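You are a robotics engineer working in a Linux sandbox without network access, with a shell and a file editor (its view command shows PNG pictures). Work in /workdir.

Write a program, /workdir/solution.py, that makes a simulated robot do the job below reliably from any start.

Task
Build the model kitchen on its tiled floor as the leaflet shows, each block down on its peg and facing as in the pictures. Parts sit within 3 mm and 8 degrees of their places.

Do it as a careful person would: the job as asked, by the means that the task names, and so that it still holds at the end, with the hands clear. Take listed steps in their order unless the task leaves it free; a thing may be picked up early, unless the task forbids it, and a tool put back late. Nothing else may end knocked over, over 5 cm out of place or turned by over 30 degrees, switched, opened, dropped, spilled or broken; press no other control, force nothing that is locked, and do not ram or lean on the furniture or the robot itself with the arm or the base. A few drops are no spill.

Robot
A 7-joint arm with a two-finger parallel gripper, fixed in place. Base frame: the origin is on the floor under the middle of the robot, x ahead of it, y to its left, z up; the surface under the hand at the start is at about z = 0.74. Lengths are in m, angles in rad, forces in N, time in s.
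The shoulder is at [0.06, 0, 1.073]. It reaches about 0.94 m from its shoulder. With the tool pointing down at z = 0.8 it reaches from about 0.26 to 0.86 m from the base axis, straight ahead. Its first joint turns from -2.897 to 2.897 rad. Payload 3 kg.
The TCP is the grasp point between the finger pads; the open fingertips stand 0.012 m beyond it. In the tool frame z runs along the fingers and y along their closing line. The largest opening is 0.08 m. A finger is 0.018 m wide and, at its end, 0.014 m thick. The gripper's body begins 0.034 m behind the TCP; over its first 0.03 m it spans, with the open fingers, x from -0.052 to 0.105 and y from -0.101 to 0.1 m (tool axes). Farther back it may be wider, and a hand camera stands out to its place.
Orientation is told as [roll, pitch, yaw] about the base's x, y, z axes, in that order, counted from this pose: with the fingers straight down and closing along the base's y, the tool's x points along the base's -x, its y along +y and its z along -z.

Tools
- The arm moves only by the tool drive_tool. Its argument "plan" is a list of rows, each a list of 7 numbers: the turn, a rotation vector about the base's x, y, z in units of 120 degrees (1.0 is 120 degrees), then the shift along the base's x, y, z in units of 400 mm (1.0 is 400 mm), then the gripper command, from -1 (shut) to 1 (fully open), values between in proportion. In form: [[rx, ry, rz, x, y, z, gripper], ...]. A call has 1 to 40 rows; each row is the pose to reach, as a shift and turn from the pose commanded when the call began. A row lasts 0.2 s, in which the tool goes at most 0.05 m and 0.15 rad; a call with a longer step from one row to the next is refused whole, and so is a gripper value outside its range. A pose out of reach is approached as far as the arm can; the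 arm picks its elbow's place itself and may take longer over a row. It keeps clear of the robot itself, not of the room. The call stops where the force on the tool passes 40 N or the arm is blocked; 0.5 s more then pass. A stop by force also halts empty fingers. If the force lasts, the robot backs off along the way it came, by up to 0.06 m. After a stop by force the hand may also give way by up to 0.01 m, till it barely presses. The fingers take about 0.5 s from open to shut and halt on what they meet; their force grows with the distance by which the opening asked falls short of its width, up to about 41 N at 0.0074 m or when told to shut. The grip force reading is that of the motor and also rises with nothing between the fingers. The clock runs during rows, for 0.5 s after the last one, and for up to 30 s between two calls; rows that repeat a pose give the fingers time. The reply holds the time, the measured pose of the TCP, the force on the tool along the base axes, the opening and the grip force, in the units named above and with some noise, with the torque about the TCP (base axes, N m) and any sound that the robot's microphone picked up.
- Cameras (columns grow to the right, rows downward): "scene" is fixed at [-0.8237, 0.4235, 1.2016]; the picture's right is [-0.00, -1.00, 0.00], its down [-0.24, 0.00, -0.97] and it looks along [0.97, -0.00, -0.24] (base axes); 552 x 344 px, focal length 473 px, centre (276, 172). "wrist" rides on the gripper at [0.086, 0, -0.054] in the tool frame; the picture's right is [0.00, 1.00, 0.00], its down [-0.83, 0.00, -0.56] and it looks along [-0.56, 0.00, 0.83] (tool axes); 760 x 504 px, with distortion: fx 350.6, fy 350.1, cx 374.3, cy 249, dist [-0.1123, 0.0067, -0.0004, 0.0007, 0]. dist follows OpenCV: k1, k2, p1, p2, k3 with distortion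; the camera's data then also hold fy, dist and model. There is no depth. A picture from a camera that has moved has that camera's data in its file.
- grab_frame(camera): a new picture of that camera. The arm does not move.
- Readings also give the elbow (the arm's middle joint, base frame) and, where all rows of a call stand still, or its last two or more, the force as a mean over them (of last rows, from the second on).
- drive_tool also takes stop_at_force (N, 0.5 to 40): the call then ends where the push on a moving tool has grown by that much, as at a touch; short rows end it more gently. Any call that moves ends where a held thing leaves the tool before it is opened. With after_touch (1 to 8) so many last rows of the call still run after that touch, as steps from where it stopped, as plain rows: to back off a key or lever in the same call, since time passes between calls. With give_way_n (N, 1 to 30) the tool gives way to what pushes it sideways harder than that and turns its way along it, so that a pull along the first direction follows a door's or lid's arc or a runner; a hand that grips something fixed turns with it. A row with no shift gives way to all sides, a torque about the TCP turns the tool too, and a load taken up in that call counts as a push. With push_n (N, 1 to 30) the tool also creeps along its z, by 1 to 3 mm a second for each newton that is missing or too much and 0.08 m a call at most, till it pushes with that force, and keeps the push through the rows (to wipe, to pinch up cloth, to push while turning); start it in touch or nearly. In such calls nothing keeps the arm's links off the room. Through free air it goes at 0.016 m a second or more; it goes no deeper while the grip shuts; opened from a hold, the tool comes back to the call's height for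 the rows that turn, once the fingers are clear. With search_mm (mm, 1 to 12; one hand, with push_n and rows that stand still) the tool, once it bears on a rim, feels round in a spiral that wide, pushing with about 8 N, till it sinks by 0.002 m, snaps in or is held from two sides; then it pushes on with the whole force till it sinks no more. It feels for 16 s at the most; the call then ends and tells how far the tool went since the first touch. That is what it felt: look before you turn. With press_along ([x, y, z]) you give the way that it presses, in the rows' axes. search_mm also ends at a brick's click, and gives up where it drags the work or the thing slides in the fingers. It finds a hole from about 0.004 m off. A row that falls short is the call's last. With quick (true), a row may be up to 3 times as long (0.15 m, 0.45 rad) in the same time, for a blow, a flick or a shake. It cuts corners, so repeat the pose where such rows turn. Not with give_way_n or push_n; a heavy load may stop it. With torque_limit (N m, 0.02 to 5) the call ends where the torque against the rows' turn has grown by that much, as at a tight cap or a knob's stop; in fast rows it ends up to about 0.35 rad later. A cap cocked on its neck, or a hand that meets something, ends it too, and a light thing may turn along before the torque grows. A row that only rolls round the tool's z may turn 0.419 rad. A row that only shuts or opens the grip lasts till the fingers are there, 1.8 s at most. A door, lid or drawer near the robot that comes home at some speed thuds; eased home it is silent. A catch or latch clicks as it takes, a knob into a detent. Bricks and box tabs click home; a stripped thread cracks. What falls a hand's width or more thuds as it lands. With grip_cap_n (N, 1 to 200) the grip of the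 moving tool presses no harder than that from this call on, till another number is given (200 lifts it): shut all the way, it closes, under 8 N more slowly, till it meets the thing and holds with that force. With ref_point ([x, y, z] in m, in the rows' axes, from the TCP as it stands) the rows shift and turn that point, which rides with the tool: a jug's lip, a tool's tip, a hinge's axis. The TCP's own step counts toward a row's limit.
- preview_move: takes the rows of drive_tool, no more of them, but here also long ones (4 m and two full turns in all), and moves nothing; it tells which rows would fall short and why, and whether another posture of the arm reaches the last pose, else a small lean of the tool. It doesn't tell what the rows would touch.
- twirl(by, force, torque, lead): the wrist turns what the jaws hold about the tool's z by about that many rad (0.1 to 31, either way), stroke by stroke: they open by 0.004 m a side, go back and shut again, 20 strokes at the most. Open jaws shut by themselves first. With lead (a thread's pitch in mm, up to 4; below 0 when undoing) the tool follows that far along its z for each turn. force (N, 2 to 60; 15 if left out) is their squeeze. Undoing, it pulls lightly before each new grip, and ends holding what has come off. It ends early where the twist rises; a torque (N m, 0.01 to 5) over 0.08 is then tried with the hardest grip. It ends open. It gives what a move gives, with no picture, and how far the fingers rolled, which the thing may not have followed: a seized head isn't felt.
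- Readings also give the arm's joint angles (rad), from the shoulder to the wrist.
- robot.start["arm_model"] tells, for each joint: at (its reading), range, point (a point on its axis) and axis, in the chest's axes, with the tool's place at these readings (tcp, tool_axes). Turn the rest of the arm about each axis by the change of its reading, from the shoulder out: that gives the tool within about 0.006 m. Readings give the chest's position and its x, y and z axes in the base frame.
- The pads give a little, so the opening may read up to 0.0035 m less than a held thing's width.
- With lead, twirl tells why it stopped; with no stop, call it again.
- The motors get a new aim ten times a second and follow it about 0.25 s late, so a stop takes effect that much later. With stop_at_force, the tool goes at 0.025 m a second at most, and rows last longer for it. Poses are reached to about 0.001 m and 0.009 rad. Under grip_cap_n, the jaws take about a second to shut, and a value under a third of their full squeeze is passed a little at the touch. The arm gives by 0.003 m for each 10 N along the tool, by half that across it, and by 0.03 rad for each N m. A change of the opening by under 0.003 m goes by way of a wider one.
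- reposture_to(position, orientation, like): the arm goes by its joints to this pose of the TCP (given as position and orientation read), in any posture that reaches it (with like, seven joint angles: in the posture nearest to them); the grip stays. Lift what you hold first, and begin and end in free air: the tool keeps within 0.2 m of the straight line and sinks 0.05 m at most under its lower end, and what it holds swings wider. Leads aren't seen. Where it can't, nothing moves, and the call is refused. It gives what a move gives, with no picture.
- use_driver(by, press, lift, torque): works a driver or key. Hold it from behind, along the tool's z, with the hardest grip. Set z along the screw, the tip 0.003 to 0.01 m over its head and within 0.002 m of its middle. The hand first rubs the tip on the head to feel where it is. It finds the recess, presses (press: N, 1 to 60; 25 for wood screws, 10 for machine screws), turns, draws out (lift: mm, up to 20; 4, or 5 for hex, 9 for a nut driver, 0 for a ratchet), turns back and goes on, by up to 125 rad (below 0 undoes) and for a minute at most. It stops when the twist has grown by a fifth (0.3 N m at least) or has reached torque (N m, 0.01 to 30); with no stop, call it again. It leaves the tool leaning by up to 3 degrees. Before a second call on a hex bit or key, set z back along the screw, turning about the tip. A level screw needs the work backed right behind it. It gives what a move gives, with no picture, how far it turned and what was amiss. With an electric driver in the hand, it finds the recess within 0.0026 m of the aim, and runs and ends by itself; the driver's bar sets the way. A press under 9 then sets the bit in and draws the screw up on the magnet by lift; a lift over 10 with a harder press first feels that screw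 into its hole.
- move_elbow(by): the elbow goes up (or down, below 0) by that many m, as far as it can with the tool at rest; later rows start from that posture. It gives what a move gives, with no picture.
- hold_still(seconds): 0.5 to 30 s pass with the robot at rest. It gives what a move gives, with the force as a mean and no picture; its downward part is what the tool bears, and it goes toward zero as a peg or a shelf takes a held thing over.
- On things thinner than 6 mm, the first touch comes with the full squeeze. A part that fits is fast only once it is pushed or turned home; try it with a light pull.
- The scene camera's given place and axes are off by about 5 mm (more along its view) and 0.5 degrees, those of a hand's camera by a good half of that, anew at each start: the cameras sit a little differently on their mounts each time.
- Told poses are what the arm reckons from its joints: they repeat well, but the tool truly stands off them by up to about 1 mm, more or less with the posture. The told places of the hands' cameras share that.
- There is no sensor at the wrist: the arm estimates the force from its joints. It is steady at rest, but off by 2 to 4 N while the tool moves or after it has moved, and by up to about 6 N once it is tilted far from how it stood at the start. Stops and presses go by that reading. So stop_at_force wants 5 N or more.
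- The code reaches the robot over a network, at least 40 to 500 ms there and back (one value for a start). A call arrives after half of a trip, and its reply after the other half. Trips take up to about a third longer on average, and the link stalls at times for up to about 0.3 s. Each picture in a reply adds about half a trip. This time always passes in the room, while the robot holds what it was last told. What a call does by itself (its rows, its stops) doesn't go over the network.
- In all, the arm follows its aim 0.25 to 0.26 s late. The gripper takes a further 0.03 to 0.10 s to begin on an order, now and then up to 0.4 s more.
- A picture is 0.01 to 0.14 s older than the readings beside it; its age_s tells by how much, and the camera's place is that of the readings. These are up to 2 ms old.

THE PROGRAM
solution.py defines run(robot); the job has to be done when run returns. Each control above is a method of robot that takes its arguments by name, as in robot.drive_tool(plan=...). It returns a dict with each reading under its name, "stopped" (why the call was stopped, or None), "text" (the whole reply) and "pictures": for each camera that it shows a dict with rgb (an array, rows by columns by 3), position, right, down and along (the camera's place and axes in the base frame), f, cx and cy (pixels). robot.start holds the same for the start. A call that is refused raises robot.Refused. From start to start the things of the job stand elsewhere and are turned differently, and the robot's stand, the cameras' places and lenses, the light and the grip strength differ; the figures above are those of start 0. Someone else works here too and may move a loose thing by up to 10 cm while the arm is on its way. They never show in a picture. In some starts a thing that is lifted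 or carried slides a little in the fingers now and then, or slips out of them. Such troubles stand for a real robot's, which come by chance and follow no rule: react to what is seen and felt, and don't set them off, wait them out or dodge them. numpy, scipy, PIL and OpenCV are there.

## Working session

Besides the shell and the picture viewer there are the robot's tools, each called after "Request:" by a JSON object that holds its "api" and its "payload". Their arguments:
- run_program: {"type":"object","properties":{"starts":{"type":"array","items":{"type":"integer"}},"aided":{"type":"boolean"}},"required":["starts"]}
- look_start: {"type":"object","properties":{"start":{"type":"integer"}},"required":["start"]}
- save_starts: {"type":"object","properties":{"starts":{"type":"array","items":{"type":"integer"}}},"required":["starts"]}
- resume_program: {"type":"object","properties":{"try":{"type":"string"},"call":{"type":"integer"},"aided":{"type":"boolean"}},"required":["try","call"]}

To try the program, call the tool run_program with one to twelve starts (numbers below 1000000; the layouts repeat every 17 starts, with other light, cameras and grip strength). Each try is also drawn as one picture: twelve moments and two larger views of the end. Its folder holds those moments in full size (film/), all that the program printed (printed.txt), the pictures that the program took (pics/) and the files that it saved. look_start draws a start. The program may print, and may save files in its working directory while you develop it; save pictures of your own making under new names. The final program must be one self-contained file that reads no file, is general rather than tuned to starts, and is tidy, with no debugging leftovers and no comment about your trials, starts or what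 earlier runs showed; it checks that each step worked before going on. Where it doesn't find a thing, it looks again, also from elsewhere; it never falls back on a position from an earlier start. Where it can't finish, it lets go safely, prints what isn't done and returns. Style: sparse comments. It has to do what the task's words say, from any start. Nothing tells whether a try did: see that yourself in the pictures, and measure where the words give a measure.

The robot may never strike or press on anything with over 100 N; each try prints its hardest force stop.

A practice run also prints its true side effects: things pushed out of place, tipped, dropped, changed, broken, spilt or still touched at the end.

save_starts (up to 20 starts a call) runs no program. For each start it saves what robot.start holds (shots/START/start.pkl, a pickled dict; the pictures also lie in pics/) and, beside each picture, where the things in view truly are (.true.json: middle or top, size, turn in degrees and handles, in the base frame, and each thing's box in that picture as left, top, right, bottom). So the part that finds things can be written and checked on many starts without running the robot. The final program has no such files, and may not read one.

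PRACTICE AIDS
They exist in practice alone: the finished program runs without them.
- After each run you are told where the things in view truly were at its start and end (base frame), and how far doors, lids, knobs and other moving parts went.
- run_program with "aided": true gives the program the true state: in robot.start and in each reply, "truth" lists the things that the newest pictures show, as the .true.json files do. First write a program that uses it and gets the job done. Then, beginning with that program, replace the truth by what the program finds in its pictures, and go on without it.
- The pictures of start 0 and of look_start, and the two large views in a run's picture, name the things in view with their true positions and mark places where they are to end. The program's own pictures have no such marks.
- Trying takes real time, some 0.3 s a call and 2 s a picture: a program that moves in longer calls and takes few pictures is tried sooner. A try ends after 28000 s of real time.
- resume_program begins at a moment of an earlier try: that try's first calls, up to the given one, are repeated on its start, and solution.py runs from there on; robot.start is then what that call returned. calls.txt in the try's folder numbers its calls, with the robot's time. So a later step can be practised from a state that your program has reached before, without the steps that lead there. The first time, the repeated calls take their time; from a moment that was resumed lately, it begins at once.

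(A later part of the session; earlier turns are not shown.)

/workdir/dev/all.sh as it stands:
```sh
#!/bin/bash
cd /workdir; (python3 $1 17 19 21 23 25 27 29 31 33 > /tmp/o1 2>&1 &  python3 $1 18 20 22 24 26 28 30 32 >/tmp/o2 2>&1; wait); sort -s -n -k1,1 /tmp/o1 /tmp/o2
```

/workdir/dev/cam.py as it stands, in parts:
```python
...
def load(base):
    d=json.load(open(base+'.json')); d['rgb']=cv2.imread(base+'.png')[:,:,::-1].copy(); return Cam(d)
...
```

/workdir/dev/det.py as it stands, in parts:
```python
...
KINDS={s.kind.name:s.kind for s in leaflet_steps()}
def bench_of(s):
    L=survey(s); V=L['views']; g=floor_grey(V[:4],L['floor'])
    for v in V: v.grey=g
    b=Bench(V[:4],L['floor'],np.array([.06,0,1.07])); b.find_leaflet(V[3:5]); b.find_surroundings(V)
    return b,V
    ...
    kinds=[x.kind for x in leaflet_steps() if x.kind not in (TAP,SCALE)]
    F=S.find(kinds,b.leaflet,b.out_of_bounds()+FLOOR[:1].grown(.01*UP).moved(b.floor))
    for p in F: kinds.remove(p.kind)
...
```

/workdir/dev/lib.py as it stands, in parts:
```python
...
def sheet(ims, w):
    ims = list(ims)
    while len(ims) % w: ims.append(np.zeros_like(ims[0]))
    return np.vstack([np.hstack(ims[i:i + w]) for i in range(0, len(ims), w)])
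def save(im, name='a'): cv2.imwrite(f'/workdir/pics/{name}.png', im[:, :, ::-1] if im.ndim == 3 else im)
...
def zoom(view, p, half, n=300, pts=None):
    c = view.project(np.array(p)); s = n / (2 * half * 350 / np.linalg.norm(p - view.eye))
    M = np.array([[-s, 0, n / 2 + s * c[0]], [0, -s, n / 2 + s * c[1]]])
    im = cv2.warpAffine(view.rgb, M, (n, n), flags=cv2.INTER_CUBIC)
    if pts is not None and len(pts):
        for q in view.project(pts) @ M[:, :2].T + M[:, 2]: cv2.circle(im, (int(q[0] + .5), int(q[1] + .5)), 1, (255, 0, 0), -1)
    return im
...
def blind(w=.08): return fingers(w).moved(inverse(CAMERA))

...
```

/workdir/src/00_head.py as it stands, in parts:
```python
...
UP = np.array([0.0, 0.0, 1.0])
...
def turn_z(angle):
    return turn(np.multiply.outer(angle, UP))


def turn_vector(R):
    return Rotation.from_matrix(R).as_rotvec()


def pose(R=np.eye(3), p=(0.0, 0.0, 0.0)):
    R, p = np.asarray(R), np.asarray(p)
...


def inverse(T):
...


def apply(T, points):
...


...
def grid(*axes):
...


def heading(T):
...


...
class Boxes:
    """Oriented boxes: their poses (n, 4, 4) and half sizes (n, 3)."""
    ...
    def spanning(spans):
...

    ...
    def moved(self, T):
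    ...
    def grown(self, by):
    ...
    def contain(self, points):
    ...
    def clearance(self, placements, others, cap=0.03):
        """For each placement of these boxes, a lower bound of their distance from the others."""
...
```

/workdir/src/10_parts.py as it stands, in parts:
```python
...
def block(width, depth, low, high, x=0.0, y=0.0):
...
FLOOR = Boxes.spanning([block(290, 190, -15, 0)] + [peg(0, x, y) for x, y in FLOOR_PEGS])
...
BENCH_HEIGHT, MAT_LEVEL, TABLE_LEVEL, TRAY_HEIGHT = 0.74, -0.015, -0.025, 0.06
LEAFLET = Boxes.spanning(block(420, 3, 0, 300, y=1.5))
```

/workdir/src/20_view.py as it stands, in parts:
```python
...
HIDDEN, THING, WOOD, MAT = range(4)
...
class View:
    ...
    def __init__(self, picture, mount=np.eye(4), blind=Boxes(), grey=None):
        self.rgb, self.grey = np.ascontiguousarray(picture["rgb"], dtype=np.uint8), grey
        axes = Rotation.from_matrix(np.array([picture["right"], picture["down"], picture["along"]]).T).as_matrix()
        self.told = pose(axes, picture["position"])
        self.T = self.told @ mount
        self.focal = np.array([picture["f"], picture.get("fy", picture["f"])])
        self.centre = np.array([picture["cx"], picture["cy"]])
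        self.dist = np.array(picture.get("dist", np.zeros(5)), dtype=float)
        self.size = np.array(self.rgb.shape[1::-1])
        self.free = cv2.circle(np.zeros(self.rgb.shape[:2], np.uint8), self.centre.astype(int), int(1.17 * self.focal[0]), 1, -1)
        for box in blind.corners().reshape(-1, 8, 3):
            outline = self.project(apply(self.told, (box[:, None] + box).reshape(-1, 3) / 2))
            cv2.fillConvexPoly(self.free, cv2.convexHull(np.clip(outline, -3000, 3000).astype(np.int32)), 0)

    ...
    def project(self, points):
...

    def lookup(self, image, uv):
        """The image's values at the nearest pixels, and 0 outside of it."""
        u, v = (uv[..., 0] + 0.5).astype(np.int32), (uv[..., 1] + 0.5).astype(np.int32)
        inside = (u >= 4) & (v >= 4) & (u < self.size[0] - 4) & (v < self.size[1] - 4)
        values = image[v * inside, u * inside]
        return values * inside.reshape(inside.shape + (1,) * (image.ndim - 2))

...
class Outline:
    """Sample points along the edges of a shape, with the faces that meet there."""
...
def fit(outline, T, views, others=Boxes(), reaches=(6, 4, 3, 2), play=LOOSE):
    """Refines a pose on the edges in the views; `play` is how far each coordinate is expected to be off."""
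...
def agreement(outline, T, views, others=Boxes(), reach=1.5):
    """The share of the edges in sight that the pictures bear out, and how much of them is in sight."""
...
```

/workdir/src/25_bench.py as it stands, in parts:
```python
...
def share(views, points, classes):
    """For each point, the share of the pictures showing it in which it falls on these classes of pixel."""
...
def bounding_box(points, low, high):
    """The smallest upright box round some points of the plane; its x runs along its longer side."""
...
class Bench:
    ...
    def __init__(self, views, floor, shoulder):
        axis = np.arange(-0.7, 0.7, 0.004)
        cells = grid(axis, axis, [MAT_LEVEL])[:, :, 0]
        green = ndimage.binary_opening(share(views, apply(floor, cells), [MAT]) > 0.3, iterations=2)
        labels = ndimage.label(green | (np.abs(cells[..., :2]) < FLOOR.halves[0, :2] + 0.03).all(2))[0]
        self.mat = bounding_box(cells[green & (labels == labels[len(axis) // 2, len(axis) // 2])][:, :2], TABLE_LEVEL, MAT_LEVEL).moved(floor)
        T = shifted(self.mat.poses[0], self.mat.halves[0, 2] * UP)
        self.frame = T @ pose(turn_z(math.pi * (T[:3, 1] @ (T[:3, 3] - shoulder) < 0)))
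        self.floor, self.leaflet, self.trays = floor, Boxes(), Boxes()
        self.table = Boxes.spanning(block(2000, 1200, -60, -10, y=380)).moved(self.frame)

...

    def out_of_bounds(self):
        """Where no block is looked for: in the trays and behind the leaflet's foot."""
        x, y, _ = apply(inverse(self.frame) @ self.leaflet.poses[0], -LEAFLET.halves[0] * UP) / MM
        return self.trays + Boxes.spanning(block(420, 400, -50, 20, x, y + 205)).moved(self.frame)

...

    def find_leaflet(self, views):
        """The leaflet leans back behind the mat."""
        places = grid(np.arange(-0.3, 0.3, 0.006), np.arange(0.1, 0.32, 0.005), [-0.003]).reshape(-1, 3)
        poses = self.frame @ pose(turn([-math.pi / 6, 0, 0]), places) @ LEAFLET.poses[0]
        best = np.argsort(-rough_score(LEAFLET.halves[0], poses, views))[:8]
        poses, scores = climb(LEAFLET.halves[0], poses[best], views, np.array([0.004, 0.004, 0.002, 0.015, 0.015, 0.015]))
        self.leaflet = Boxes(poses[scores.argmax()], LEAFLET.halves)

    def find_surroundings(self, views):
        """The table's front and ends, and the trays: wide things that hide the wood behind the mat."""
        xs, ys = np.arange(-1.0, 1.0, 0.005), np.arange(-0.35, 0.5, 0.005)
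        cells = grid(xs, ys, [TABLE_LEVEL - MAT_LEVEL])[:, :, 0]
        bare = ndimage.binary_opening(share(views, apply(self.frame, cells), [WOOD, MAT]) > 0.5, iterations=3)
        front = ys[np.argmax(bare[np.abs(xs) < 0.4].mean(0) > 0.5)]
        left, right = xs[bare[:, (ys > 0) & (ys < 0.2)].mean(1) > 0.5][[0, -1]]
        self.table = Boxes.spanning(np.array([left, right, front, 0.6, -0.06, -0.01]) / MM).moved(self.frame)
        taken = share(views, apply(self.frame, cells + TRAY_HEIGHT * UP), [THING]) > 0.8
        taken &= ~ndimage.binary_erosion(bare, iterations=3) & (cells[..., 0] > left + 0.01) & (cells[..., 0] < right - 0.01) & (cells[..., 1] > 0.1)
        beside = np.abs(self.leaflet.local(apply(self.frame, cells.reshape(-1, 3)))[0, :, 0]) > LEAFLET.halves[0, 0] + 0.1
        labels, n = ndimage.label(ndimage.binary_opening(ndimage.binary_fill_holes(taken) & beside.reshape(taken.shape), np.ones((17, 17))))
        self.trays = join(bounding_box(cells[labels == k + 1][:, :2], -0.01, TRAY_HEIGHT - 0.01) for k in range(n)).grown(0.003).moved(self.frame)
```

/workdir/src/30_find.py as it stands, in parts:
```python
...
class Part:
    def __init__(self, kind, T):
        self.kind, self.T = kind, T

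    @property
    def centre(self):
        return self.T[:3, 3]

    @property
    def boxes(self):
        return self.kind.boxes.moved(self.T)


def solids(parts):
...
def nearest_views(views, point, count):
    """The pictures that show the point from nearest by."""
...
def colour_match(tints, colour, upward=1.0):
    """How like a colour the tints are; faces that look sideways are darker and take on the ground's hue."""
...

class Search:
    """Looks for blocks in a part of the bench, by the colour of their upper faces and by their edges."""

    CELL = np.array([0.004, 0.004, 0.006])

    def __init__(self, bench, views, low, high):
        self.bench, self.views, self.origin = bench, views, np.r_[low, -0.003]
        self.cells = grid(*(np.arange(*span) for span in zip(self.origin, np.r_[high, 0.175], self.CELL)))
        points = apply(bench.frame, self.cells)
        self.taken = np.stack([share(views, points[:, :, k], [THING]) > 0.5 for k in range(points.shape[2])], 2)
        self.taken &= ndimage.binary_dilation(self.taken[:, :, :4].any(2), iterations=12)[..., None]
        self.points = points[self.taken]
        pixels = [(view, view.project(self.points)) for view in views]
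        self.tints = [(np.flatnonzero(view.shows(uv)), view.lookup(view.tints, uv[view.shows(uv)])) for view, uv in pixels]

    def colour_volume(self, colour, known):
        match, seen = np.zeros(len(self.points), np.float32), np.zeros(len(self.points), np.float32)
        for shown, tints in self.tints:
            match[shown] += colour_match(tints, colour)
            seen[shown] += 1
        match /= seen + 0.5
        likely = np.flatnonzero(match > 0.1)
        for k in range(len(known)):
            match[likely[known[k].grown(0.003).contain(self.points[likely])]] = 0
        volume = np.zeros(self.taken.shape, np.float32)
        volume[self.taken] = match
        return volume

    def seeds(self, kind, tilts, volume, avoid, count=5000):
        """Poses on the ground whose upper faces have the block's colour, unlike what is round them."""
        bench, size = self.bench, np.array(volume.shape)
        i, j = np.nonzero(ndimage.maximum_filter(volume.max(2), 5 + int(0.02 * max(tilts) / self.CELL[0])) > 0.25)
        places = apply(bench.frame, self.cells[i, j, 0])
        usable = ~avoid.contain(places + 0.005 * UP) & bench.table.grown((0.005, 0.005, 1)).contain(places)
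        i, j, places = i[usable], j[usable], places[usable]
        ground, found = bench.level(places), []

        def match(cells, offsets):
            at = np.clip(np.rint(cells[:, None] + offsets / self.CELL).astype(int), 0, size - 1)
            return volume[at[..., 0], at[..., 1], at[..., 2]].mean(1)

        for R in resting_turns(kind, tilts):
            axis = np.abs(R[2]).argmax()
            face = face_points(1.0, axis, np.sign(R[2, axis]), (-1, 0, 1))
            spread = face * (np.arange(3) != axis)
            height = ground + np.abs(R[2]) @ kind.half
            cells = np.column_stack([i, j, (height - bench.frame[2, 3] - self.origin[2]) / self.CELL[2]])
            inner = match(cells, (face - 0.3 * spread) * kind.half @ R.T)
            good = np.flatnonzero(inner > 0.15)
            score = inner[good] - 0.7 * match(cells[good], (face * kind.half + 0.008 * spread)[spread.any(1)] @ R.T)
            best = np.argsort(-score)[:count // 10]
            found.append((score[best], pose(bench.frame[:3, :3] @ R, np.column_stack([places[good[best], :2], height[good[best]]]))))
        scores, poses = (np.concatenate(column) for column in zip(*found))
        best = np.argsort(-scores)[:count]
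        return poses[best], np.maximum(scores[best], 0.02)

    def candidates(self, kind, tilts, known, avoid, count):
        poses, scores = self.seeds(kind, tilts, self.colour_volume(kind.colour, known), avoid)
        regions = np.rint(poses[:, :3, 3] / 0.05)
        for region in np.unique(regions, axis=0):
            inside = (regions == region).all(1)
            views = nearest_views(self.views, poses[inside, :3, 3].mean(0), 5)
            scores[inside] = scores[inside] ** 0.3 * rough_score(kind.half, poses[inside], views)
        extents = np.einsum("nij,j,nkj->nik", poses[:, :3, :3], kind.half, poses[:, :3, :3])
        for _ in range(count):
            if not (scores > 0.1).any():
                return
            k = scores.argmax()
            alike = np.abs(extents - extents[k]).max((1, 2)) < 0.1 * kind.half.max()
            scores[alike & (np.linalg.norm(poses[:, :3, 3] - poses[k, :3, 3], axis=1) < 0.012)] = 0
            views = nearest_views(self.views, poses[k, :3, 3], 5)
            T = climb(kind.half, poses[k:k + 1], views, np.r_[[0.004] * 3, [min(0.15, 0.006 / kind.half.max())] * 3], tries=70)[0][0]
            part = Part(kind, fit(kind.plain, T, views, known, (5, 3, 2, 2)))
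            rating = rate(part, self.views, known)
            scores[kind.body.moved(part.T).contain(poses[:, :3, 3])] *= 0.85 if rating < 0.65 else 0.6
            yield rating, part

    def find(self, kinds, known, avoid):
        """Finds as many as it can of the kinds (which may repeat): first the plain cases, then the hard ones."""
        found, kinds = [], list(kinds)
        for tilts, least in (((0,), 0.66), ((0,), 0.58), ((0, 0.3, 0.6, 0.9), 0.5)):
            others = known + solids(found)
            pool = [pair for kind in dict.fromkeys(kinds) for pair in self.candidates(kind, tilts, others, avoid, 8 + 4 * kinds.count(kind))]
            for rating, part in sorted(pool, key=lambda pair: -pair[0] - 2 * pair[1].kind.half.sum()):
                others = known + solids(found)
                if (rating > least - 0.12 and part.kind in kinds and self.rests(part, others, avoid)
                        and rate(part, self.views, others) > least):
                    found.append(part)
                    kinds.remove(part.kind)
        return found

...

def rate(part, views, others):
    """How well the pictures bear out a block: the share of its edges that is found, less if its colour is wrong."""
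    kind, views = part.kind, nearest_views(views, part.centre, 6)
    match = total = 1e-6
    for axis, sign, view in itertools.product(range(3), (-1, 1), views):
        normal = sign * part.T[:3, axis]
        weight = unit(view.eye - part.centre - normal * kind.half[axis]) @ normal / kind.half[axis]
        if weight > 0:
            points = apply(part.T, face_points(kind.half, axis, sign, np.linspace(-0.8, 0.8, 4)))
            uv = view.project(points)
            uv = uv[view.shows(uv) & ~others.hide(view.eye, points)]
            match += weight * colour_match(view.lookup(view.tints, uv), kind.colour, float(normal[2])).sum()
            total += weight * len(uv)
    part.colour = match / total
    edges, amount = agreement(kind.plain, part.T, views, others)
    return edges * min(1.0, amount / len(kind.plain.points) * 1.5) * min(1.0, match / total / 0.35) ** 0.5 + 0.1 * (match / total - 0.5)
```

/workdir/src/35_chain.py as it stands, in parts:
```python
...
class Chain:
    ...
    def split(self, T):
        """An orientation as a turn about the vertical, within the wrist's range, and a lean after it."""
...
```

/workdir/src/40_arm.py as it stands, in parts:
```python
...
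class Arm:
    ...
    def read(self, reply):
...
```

View /workdir/pics/a.png

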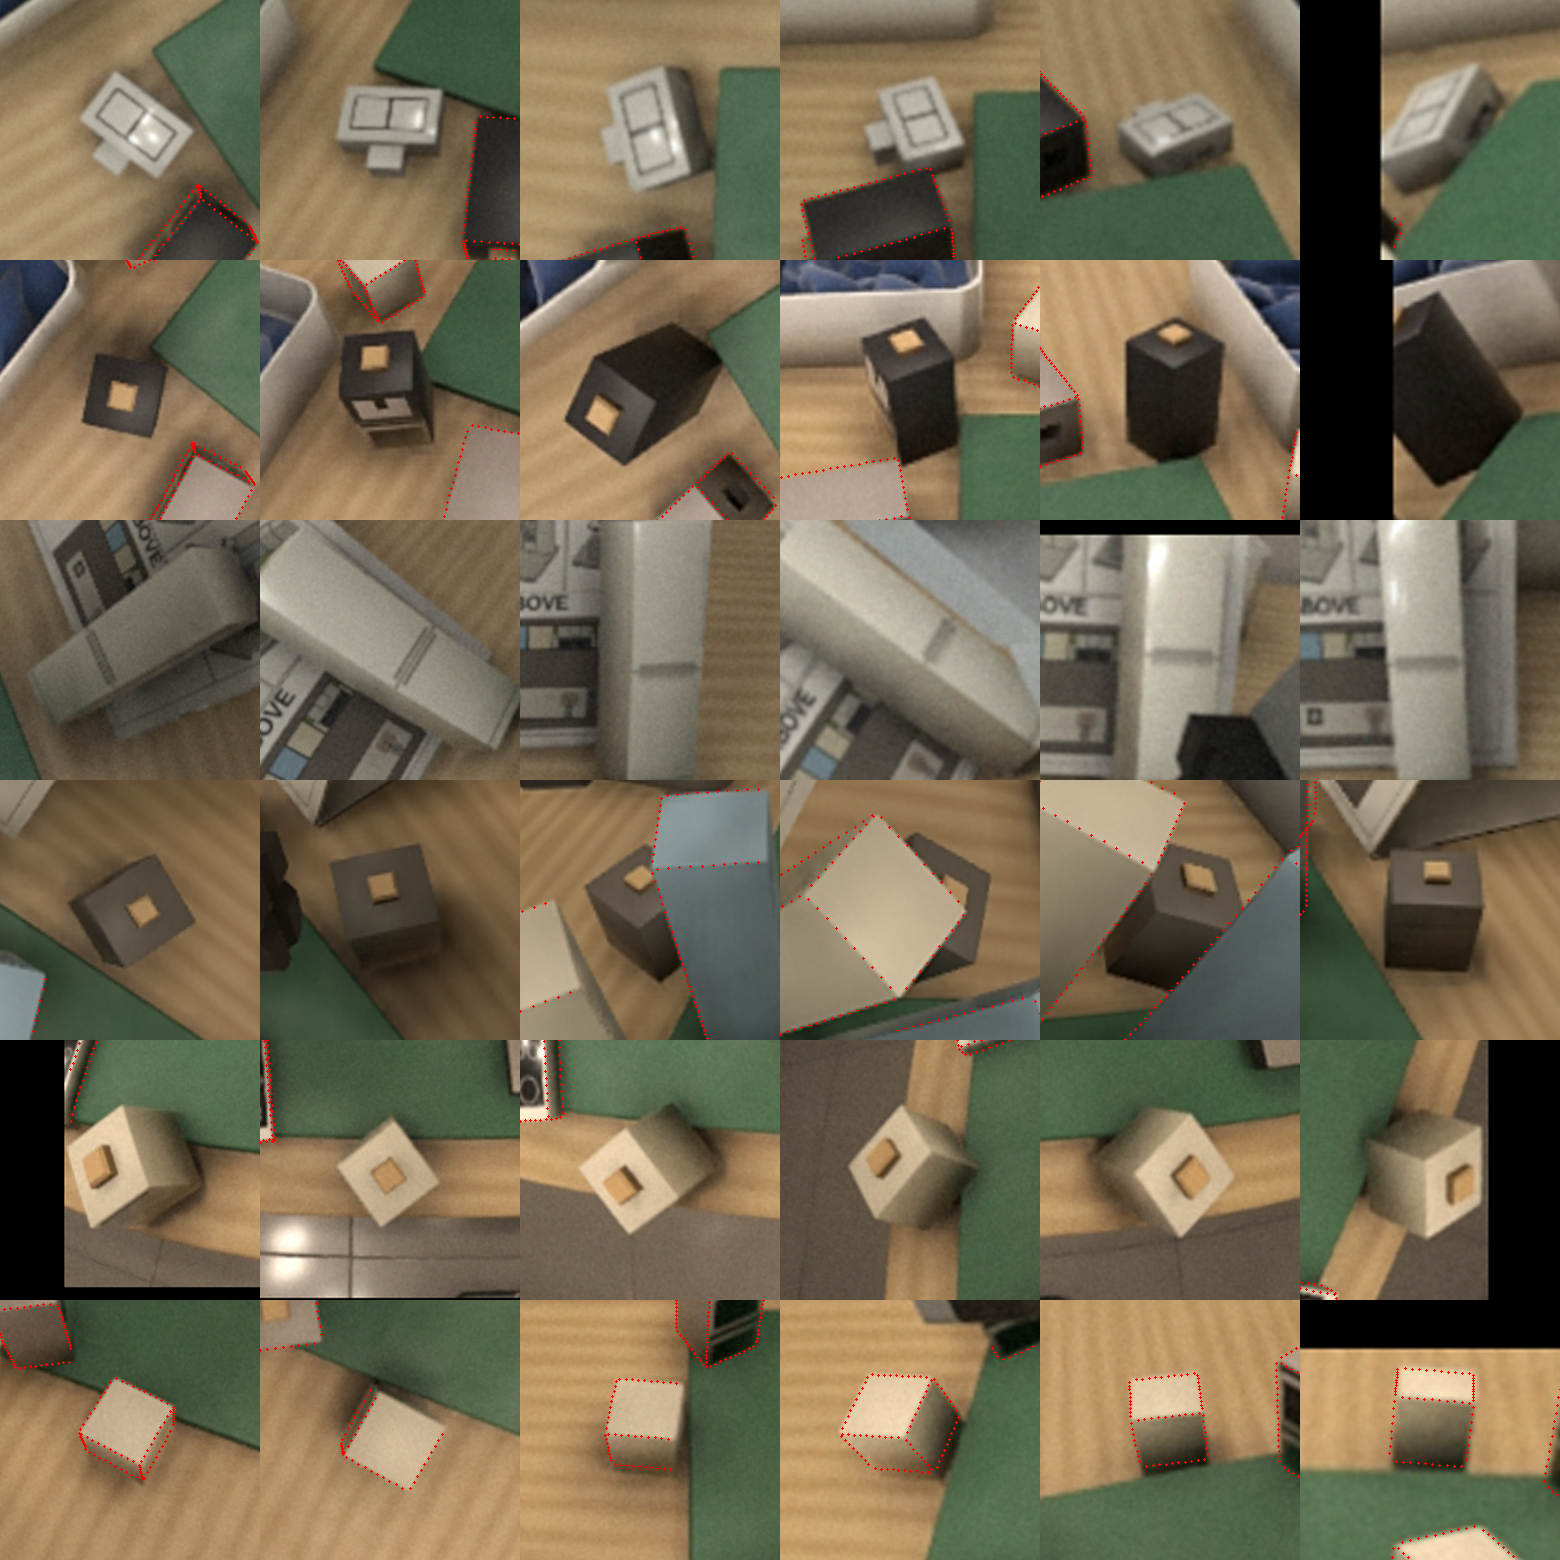

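```bash
cd /workdir; python3 - <<'E'
s=open('src/25_bench.py').read()
i=s.index('    def out_of_bounds'); j=s.index('    def find_leaflet')
s=s[:i]+'''    def occluders(self):
        return self.leaflet + self.trays + FLOOR[:1].grown(-0.002).moved(self.floor)

    def level(self, points, margin=0.0):
        """The height of the ground under each point, with the mat and the floor wider by a margin."""
        height = np.full(len(points), self.floor[2, 3] + TABLE_LEVEL)
        for box, level in ((self.mat, MAT_LEVEL), (FLOOR[:1].moved(self.floor), 0.0)):
            height[box.grown(UP + margin).contain(points)] = self.floor[2, 3] + level
        return height

'''+s[j:]
s=s.replace("self.leaflet = Boxes(poses[scores.argmax()], LEAFLET.halves)","self.leaflet = Boxes(poses[scores.argmax()] @ pose(p=(0, 0.06, 0)), LEAFLET.halves + (0, 0.06, 0))")
s=s.replace('"""The leaflet leans back behind the mat."""','"""The leaflet leans back behind the mat; the space behind it counts as solid."""')
open('src/25_bench.py','w').write(s)
s=open('src/20_view.py').read()
i=s.index('        for box in blind.corners()'); j=s.index('    @property\n    def eye')
s=s[:i]+'''        self.free[self.silhouette(blind.moved(self.told))] = 0

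'''+s[j:]
s=s.replace('''    def lookup(self, image, uv):''','''    def silhouette(self, boxes):
        mask = np.zeros(self.rgb.shape[:2], np.uint8)
        for box in boxes.corners().reshape(-1, 8, 3):
            outline = self.project((box[:, None] + box).reshape(-1, 3) / 2)
            cv2.fillConvexPoly(mask, cv2.convexHull(np.clip(outline, -3000, 3000).astype(np.int32)), 1)
        return mask > 0

    def lookup(self, image, uv):''')
open('src/20_view.py','w').write(s)
s=open('src/30_find.py').read()
i=s.index('class Search'); j=s.index('    def seeds')
s=s[:i]+'''class Search:
    """Looks for blocks in a part of the bench, by the colour of their upper faces and by their edges."""

    CELL = np.array([0.004, 0.004, 0.006])

    def __init__(self, bench, views, low, high):
        self.bench, self.views, self.origin = bench, views, np.r_[low, -0.003]
        self.cells = grid(*(np.arange(*span) for span in zip(self.origin, np.r_[high, 0.175], self.CELL)))
        points = apply(bench.frame, self.cells)
        self.taken = np.stack([share(views, points[:, :, k], [THING]) > 0.5 for k in range(points.shape[2])], 2)
        self.taken &= ndimage.binary_dilation(self.taken[:, :, :4].any(2), iterations=12)[..., None]
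        self.taken[self.taken] = ~bench.occluders().contain(points[self.taken])
        self.points = points[self.taken]

    def leave_out(self, parts):
        """Gathers the tints of the taken cells, but for those that known blocks account for."""
        self.others, self.tints = self.bench.occluders() + solids(parts), []
        for view in self.views:
            uv = view.project(self.points)
            shown = view.lookup(view.free * ~view.silhouette(solids(parts)), uv) > 0
            self.tints.append((np.flatnonzero(shown), view.lookup(view.tints, uv[shown])))

    def colour_volume(self, colour):
        match, seen = np.zeros(len(self.points), np.float32), np.full(len(self.points), 0.8, np.float32)
        for shown, tints in self.tints:
            match[shown] += colour_match(tints, colour)
            seen[shown] += 1
        volume = np.zeros(self.taken.shape, np.float32)
        volume[self.taken] = match / seen
        return volume

'''+s[j:]
s=s.replace('def seeds(self, kind, tilts, volume, avoid, count=5000):','def seeds(self, kind, tilts, count=5000):').replace('bench, size = self.bench, np.array(volume.shape)','bench, size, volume = self.bench, np.array(self.taken.shape), self.colour_volume(kind.colour)')
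s=s.replace('usable = ~avoid.contain(places + 0.005 * UP) & bench.table','usable = ~bench.trays.contain(places) & bench.table')
s=s.replace('''    def candidates(self, kind, tilts, known, avoid, count):
        poses, scores = self.seeds(kind, tilts, self.colour_volume(kind.colour, known), avoid)''','''    def candidates(self, kind, tilts, count):
        poses, scores = self.seeds(kind, tilts)''')
s=s.replace('fit(kind.plain, T, views, known, (5','fit(kind.plain, T, views, self.others, (5').replace('rate(part, self.views, known)','rate(part, self.views, self.others)')
i=s.index('    def find('); j=s.index('def rate(')
s=s[:i]+'''    def find(self, kinds, known):
        """Finds as many as it can of the kinds (which may repeat): first the plain cases, then the hard ones."""
        found, kinds = [], list(kinds)
        for tilts, least in (((0,), 0.66), ((0,), 0.6), ((0, 0.3, 0.6, 0.9), 0.5)):
            if kinds:
                self.leave_out(known + found)
            pool = [pair for kind in dict.fromkeys(kinds) for pair in self.candidates(kind, tilts, 8 + 4 * kinds.count(kind))]
            for rating, part in sorted(pool, key=lambda pair: -pair[0] - 2 * pair[1].kind.half.sum()):
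                others = self.bench.occluders() + solids(known + found)
                if rating > least - 0.12 and part.kind in kinds and self.rests(part, others) and rate(part, self.views, others) > least:
                    found.append(part)
                    kinds.remove(part.kind)
        return found

    def rests(self, part, others):
        """Whether a block may be where it seems to be: not in the ground or in another one, nor in the air."""
        corners = part.kind.body.moved(part.T).corners()
        gap = part.kind.body.clearance(part.T[None], others)[0]
        if np.abs(part.T[2, :3]).max() > 0.997:
            grounded = corners[:, 2].min() < self.bench.level(part.centre[None], 0.004)[0] + 0.006
        else:
            grounded = (corners[:, 2] - self.bench.level(corners, 0.008)).min() < 0.007
        return (grounded or gap < 0.002) and gap > -0.005 and (corners[:, 2] - self.bench.level(corners, -0.008)).min() > -0.006


'''+s[j:]
open('src/30_find.py','w').write(s)
s=open('dev/det.py').read()
s=s.replace("F=S.find(kinds,b.leaflet,b.out_of_bounds()+FLOOR[:1].grown(.01*UP).moved(b.floor))","F=S.find(kinds,[])")
open('dev/det.py','w').write(s)
E
timeout 570 dev/all.sh dev/det.py
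```

```text
17 22s trays 2 missing [] isl82/86 fri80/65 lar78/63 wid80/69 cup83/76 lar77/64 low82/65 cof78/43 isl78/61 cup78/69 spl77/42 low77/60 isl72/58! ove72/57 hoo74/65 hob70/43 isl68/57
18 23s trays 2 missing [] lar84/64 isl83/64 cup90/71 cof85/52 fri77/68 wid83/66 lar77/60 ove80/58 cup83/74 spl83/38 low77/65 isl78/59 hob82/37 isl77/60! hoo72/66 low70/63 isl79/59
19 20s trays 2 missing [] fri78/65 lar75/65 wid81/80 isl74/76 cup83/72 lar71/66 cof79/47 spl81/37 cup76/71 isl71/53 isl77/63! hoo72/64 hob71/40 ove70/62 isl72/60 low69/62 low69/68
20 21s trays 2 missing [] isl82/82 cof87/58 lar79/66 cup86/72 lar76/68 wid79/75 fri73/63 cup82/73 hoo81/79 isl77/48 low80/58 isl76/58 ove75/58 spl78/35 low80/64 isl73/52! hob74/39
21 39s trays 2 missing ['oven'] fri81/72 isl81/78 cof85/42 wid82/73 lar85/62 isl82/59 cup84/71 cup83/73 isl79/61! spl81/56 low78/58 isl78/61 low79/60 hob75/46 hoo72/61 lar85/76
22 19s trays 2 missing [] lar78/66 isl77/78 wid81/73 fri75/69 cof79/44 cup79/77 isl82/60 hob78/41 isl74/60 lar67/62 spl77/42 ove72/58 cup76/81 hoo71/59 low80/67 low77/68 isl74/64!
23 19s trays 2 missing [] isl81/72 fri82/59 lar76/68 lar73/71 wid79/72 low84/62 cof79/38 spl77/39 isl74/51 isl74/58 cup83/74 isl74/65! ove72/60 low80/64 cup72/76 hob72/44 hoo70/51
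24 19s trays 2 missing [] lar86/69 isl88/56 cof87/46 lar79/69 wid85/72 isl78/39 fri83/63 cup85/75 low86/61 ove82/75 cup84/68 isl79/54! spl80/44 low86/61 hob77/33 hoo74/61 isl77/57
25 25s trays 2 missing [] isl79/66 fri70/66 lar69/68 cof73/44 low76/59 low76/57 cup75/70 wid70/69 cup73/72 ove71/67 spl73/59 hob69/40 isl70/63! lar66/59 isl70/58 isl67/58 hoo64/66
26 18s trays 2 missing [] lar78/66 isl77/74 wid81/71 fri74/69 lar69/61 cof78/48 cup79/72 cup77/72 low76/62 isl75/62 spl73/58 low77/58 isl73/53! hob70/39 ove68/55 isl71/58 hoo68/60
27 25s trays 2 missing [] lar81/70 isl80/78 lar80/74 wid83/75 cof84/46 fri74/59 low83/61 cup82/73 spl81/40 isl77/57! hob78/48 ove75/55 low78/61 cup76/77 isl71/57 isl72/59 hoo64/68
28 34s trays 2 missing [] fri88/67 cof87/54 cup87/74 low86/62 hob85/38 wid79/67 isl74/81 lar72/59 isl79/47 spl81/35 isl75/45! isl75/51 hoo78/62 ove74/51 cup75/65 low74/58 lar83/71
29 48s trays 2 missing ['island unit'] isl81/70 lar78/70 spl87/35 isl82/57! cup84/72 wid81/69 cof82/44 fri80/67 cup82/73 lar72/67 isl77/62 ove76/57 low79/62 hob75/33 low83/64 hoo61/70
30 40s trays 2 missing [] isl78/79 cup81/78 cof76/33 wid72/71 isl77/56 low78/62 isl72/58 spl74/38 hoo76/62 cup73/70 hob73/50 low71/62 isl67/61! fri64/65 lar63/72 ove66/45 lar58/70
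31 24s trays 2 missing [] fri88/81 isl81/79 lar79/69 wid85/75 lar75/71 spl86/38 cof83/39 cup83/72 ove80/58 isl78/63 isl81/57! hob81/36 low81/61 cup78/65 hoo75/62 isl76/58 low77/65
32 32s trays 2 missing [] lar82/65 isl79/79 fri81/69 lar77/67 isl82/61 cup82/70 cof79/42 wid78/69 low79/61 spl80/37 cup77/72 isl77/60 isl79/60! hob75/39 ove70/51 hoo73/62 low80/66
33 25s trays 2 missing [] fri86/57 lar81/67 isl82/70 cof86/46 lar78/69 hoo83/80 wid75/74 cup81/73 cup78/73 low79/62 spl76/41 low77/62 isl75/58! hob77/41 ove70/55 isl68/48 isl78/59
```

```bash
cd /workdir; sed -i 's/taken &= ~ndimage.binary_erosion(bare, iterations=3)/taken \&= ~ndimage.binary_erosion(bare)/' src/25_bench.py; cat > /tmp/p.py <<'E'
exec(open('dev/det.py').read().split("if __name__")[0])
s=29
b,V=bench_of(s); F=[Part(KINDS[n],T) for n,T in pickle.load(open(f'/tmp/det{s}.pkl','rb'))]
print(b.trays.halves,(inverse(b.frame)@b.trays.poses)[:,:3,3])
S=Search(b,V,(-.72,-.24),(.78,.42)); S.leave_out(F)
c=np.array([0.745, 0.296, 0.791])
for v in nearest_views(V,c,8):
    uv=v.project(c+grid([-.015,.015],[-.015,.015],[0]).reshape(-1,3)); print(np.median(v.lookup(v.tints,uv),axis=0),v.lookup(v.cover,uv))
P,sc=S.seeds(ISLAND,(0,)); d=np.linalg.norm(P[:,:2,3]-c[:2],axis=1); print(sc.min(),sc.max(),(d<.01).sum(),sc[d<.01].max(initial=0))
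for r,p in S.candidates(ISLAND,(0,),8): print(r,p.colour,p.centre,S.rests(p,S.others))
E
python3 /tmp/p.py
```

```text
[[0.1055 0.083  0.033 ]
 [0.1555 0.083  0.033 ]] [[-0.5475  0.295   0.02  ]
 [ 0.5925  0.295   0.02  ]]
[ 0.0013 -0.0194 -0.4548] [1 1 1 1]
[ 0.003  -0.0142 -0.6016] [1 1 1 1]
[-0.0965  0.0718 -0.1968] [1 1 1 1]
[ 0.0042 -0.019  -0.397 ] [1 1 1 1]
[ 0.0109 -0.0169 -0.3867] [1 1 1 1]
[-0.0025 -0.0075 -0.2798] [1 1 1 1]
[-0.0062 -0.0079 -0.2732] [1 1 1 1]
0.29314765 0.5714688 807 0.5714688
0.8286034046718039 0.606391232549343 [0.7438 0.2959 0.7663] False
0.33515873087444065 0.2702815907826537 [0.5168 0.548  0.7823] False
0.16855018105560768 0.14613308602022826 [0.6061 0.4235 0.7617] False
0.3166229551571193 0.42690484146014107 [0.727  0.2875 0.7685] False
0.13679028032150978 0.20399579344673494 [0.5047 0.5323 0.7692] False
0.19543471357021686 0.28305784534446204 [0.7162 0.3102 0.7709] False
0.3200296257411992 0.43934918014123286 [-0.0451  0.9746  0.7862] False
0.1832840368314766 0.24104523389349014 [0.6439 0.3913 0.7543] False
```

```bash
cd /workdir; cat > /tmp/p.py <<'E'
exec(open('dev/det.py').read().split("if __name__")[0])
for s in range(17,34):
    b,V=bench_of(s)
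    o=Outline(Boxes.spanning(block(900,320,-10,0)),.01)
    T=fit(o,b.frame,V,reaches=(16,10,6,4,3),play=np.array([.02,.02,1e-4,1e-4,1e-4,.03]))
    D=inverse(b.frame)@T
    print(s,b.mat.halves[0,:2],D[:2,3],round(heading(D),3),round(agreement(o,T,V,reach=2)[0],2),'floor',(inverse(T)@b.floor)[:2,3],round(heading(inverse(T)@b.floor),3), 'front',round((inverse(T)@b.table.poses[0])[1,3]-b.table.halves[0,1],3),round(b.floor[2,3],4))
E
python3 /tmp/p.py
```

```text
17 [0.446 0.16 ] [ 0.0022 -0.    ] -0.002 0.73 floor [-0.0001 -0.04  ] 0.002 front -0.2 0.7648
18 [0.4551 0.1611] [0.0033 0.0009] 0.01 0.76 floor [ 0.0004 -0.0397] -0.001 front -0.196 0.7644
19 [0.4517 0.1598] [0.0003 0.0018] 0.002 0.67 floor [-0.0004 -0.0402] 0.003 front -0.207 0.7646
20 [0.45 0.16] [ 0.0062 -0.0003] 0.0 0.75 floor [-0.0002 -0.0397] -0.0 front -0.205 0.7645
21 [0.4479 0.162 ] [-0.0002 -0.0005] -0.004 0.82 floor [-0.     -0.0399] -0.002 front -0.204 0.7641
22 [0.4568 0.1614] [0.0051 0.0005] 0.005 0.71 floor [-0.0006 -0.0398] 0.003 front -0.2 0.7645
23 [0.4467 0.1699] [0.0032 0.0006] 0.035 0.7 floor [-0.0021 -0.0617] 3.139 front -0.201 0.7647
24 [0.4465 0.1597] [0.0024 0.0014] 0.004 0.77 floor [-0.0002 -0.0398] 0.001 front -0.201 0.7652
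25 [0.45  0.158] [0.0016 0.0017] 0.004 0.74 floor [ 0.0002 -0.0397] -0.004 front -0.202 0.7649
26 [0.4467 0.1586] [0.0012 0.0001] -0.001 0.76 floor [ 0.0006 -0.0398] -0.004 front -0.2 0.7654
27 [0.45 0.16] [ 0.0021 -0.0001] 0.001 0.76 floor [-0.0001 -0.0399] -0.001 front -0.205 0.7649
28 [0.454 0.16 ] [ 0.0062 -0.0004] -0.003 0.77 floor [-0.0001 -0.0396] 0.003 front -0.2 0.7652
29 [0.446 0.16 ] [0.0015 0.0001] 0.003 0.76 floor [ 0.0004 -0.0401] -0.003 front -0.2 0.7655
30 [0.45  0.158] [0.0026 0.002 ] -0.002 0.75 floor [-0.0005 -0.04  ] 0.002 front -0.197 0.7652
31 [0.448 0.158] [-0.0001  0.0021] -0.0 0.69 floor [ 0.0001 -0.0401] 0.0 front -0.187 0.765
32 [0.456 0.16 ] [ 0.0041 -0.0002] 0.001 0.74 floor [-0.0001 -0.0398] -0.001 front -0.205 0.766
33 [0.45 0.16] [0.0029 0.0001] -0.002 0.73 floor [-0.0008 -0.0401] 0.002 front -0.2 0.7646
```

```bash
cd /workdir; python3 - <<'E'
s=open('src/25_bench.py').read()
i=s.index("        self.mat = bounding_box"); j=s.index("        self.floor, self.leaflet")
s=s[:i]+'''        T = floor @ bounding_box(cells[green & (labels == labels[len(axis) // 2, len(axis) // 2])][:, :2], MAT_LEVEL, MAT_LEVEL).poses[0]
        T = T @ pose(turn_z(math.pi * (T[:3, 1] @ (T[:3, 3] - shoulder) < 0)))
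        self.frame = fit(Outline(WORK_MAT, 0.01), T, views, reaches=(16, 10, 6, 4, 3), play=np.array([0.02, 0.02, 1e-5, 1e-5, 1e-5, 0.03]))
        self.mat = WORK_MAT.moved(self.frame)
'''+s[j:]
open('src/25_bench.py','w').write(s)
s=open('src/10_parts.py').read()
s=s.replace("LEAFLET = ","WORK_MAT = Boxes.spanning(block(900, 320, -10, 0))\nLEAFLET = ")
open('src/10_parts.py','w').write(s)
E
cat > /tmp/p.py <<'E'
exec(open('dev/det.py').read().split("if __name__")[0])
s=29
b,V=bench_of(s); F=[Part(KINDS[n],T) for n,T in pickle.load(open(f'/tmp/det{s}.pkl','rb'))]
S=Search(b,V,(.2,.1),(.4,.3)); S.leave_out(F)
r,p=next(S.candidates(ISLAND,(0,),8)); print(p.T,[round(p.kind.body.clearance(p.T[None],S.others[k])[0],3) for k in range(len(S.others))])
c=p.kind.body.moved(p.T).corners(); print(c[:,2]-b.level(c,-.008),apply(inverse(b.frame),c), inverse(b.frame)@b.leaflet.poses[0])
for s in range(17,34):
    b,V=bench_of(s); D=inverse(b.frame)@b.leaflet.poses[0]@pose(p=(0,-.06,-.15)); print(s,D[:3,3],turn_vector(D[:3,:3]), (inverse(b.frame)@b.floor)[:2,3],len(b.trays))
E
python3 /tmp/p.py
```

```text
[[ 0.9334 -0.3589 -0.0071  0.7441]
 [ 0.3589  0.9333  0.0053  0.2955]
 [ 0.0048 -0.0075  1.      0.766 ]
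 [ 0.      0.      0.      1.    ]] [np.float64(0.03), np.float64(0.03), np.float64(0.03), np.float64(0.03), np.float64(0.03), np.float64(0.03), np.float64(0.03), np.float64(0.03), np.float64(0.03), np.float64(0.03), np.float64(0.03), np.float64(0.03), np.float64(0.03), np.float64(0.03), np.float64(0.03), np.float64(0.03), np.float64(0.03), np.float64(0.03), np.float64(0.03), np.float64(0.03), np.float64(0.03), np.float64(0.03), np.float64(0.03), np.float64(0.03), np.float64(0.03), np.float64(0.03), np.float64(0.03), np.float64(0.03), np.float64(0.03), np.float64(0.03), np.float64(0.03), np.float64(0.03)]
[ 0.      0.051  -0.0003  0.0507  0.0003  0.0513 -0.0001  0.0509] [[ 0.3108  0.166  -0.01  ]
 [ 0.3104  0.1659  0.041 ]
 [ 0.2687  0.1846 -0.0103]
 [ 0.2683  0.1845  0.0407]
 [ 0.331   0.2117 -0.0097]
 [ 0.3306  0.2117  0.0413]
 [ 0.2889  0.2303 -0.0101]
 [ 0.2885  0.2303  0.0409]] [[ 0.9999 -0.0014  0.0131  0.0097]
 [-0.0055  0.8599  0.5104  0.3272]
 [-0.0119 -0.5105  0.8598  0.0964]
 [ 0.      0.      0.      1.    ]]
17 [ 0.0019  0.2162 -0.0026] [-0.5232  0.0005 -0.008 ] [ 0.0009 -0.0404] 2
18 [-0.0054  0.223  -0.0036] [-0.5213 -0.0034  0.0162] [-0.0005 -0.0403] 2
19 [ 0.0064  0.2002 -0.004 ] [-0.5118 -0.0133  0.0471] [-0.0025 -0.0403] 2
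20 [-0.0027  0.2177 -0.0036] [-0.5222  0.0059 -0.0076] [-0.0011 -0.0405] 2
21 [-0.0013  0.2196 -0.0031] [-0.5256  0.0003  0.0029] [-0.0001 -0.0404] 2
22 [-0.0077  0.2128 -0.0026] [-0.531  -0.0073 -0.0013] [ 0.001  -0.0405] 2
23 [-0.0171  0.2116 -0.0026] [-0.5256 -0.0045 -0.0121] [-0.0027 -0.0624] 2
24 [-0.0231  0.1894 -0.0029] [-0.5206 -0.008  -0.0024] [-0.0009 -0.0404] 2
25 [-0.0768  0.1878 -0.0028] [-0.5245  0.0099  0.0202] [-0.0008 -0.0403] 2
26 [-0.011   0.1937 -0.0015] [-0.5341  0.0235 -0.0168] [ 0.0015 -0.0403] 2
27 [ 0.0021  0.2197 -0.0053] [-0.5084  0.0107  0.0193] [-0.0001 -0.0403] 2
28 [-0.0044  0.2315 -0.0084] [-0.495   0.014   0.0083] [ 0.0016 -0.0404] 2
29 [ 0.0079  0.199  -0.0019] [-0.5357  0.0131 -0.0021] [ 0.0024 -0.0404] 2
30 [-0.0194  0.2055 -0.0029] [-0.5154  0.0231  0.009 ] [-0.0002 -0.0406] 2
31 [ 0.0295  0.2107 -0.0044] [-0.5143 -0.0048  0.0393] [ 0.0008 -0.0406] 2
32 [ 0.0026  0.2173 -0.0038] [-0.5079 -0.0021  0.0068] [ 0.001  -0.0405] 2
33 [-0.0115  0.2115 -0.0027] [-0.5244 -0.0117  0.0315] [ 0.0001 -0.0404] 2
```

```bash
cd /workdir; timeout 570 dev/all.sh dev/det.py | cut -c1-60;  cat > /tmp/p.py <<'E'
exec(open('dev/det.py').read().split("if __name__")[0])
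s=29
b,V=bench_of(s); F=[Part(KINDS[n],T) for n,T in pickle.load(open(f'/tmp/det{s}.pkl','rb'))]
S=Search(b,V,(-.72,-.24),(.78,.42)); S.leave_out(F)
r,p=next(S.candidates(ISLAND,(0,),8)); print(r,p.T,S.rests(p,S.others),p.kind.body.clearance(p.T[None],S.others))
E
python3 /tmp/p.py
```

```text
17 21s trays 2 missing [] isl82/86 fri80/65 lar78/63 wid80/6
18 21s trays 2 missing [] lar84/64 isl83/64 cup90/71 cof85/5
19 23s trays 2 missing [] fri78/65 lar75/65 wid81/80 isl74/7
20 19s trays 2 missing [] isl82/82 cof87/58 lar79/66 cup86/7
21 32s trays 2 missing [] fri81/72 isl81/78 cof85/42 wid82/7
22 24s trays 2 missing [] lar78/66 isl77/79 wid81/73 fri75/6
23 19s trays 2 missing [] isl81/72 fri82/59 lar76/68 lar73/7
24 23s trays 2 missing [] lar86/69 isl88/56 cof87/46 lar79/6
25 26s trays 2 missing [] isl79/66 fri70/66 lar69/68 cof73/4
26 17s trays 2 missing [] lar78/66 isl77/74 wid81/71 fri74/6
27 37s trays 2 missing [] lar81/70 isl80/78 wid83/75 cof84/4
28 31s trays 2 missing [] fri88/67 cof87/54 cup87/74 low86/6
29 26s trays 2 missing [] isl81/70 lar78/70 spl87/35 cup84/7
30 39s trays 2 missing [] isl78/79 cup80/78 cof76/33 wid72/7
31 24s trays 2 missing [] fri88/81 isl81/79 lar79/69 wid85/7
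32 34s trays 2 missing [] lar82/65 isl79/79 fri81/69 lar76/6
33 21s trays 2 missing [] fri86/57 lar81/67 isl82/70 cof87/4
0.46460835343663165 [[ 0.6521 -0.7485 -0.1207  0.63  ]
 [ 0.6289  0.6229 -0.4652  0.4503]
 [ 0.4234  0.2274  0.8769  0.7732]
 [ 0.      0.      0.      1.    ]] False [-0.0513]
```

```bash
cd /workdir; cat > /tmp/p.py <<'E'
exec(open('dev/det.py').read().split("if __name__")[0])
ims=[]; out={}
for s in range(17,34):
    b,V=bench_of(s); F=[Part(KINDS[n],T) for n,T in pickle.load(open(f'/tmp/det{s}.pkl','rb'))]
    cells=apply(b.frame,grid(np.arange(-.7,.74,.003),np.arange(-.2,.42,.003),[0.])[:,:,0]); sh=cells.shape[:2]
    P=cells.reshape(-1,3); P[:,2]=b.level(P)+.011
    known=solids(F)+b.occluders()
    th=np.zeros(len(P)); seen=th+1.
    for v in V:
        m=ndimage.binary_dilation(v.silhouette(solids(F)+b.trays+FLOOR[:1].moved(b.floor)+b.leaflet),iterations=3)
        c=v.lookup(v.cover*~m,v.project(P)); th+=c==THING; seen+=c>0
    r=(th/seen).reshape(sh); sc=ndimage.uniform_filter(r,4)-1.0*ndimage.uniform_filter(r,17)
    row=[]; out[s]=[]
    for k in range(3):
        i,j=np.unravel_index(sc.argmax(),sh); p=P.reshape(*sh,3)[i,j]; out[s].append(p)
        im=zoom(nearest_views(V,p,1)[0],p,.035,150).copy(); cv2.putText(im,f'{s} {sc[i,j]:.2f}',(2,12),0,.45,(255,255,0),1); ims.append(im)
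        sc[max(0,i-8):i+9,max(0,j-8):j+9]=0
save(sheet(ims,12)); pickle.dump(out,open('/tmp/small.pkl','wb'))
E
python3 /tmp/p.py
```

```text
(no output)
```

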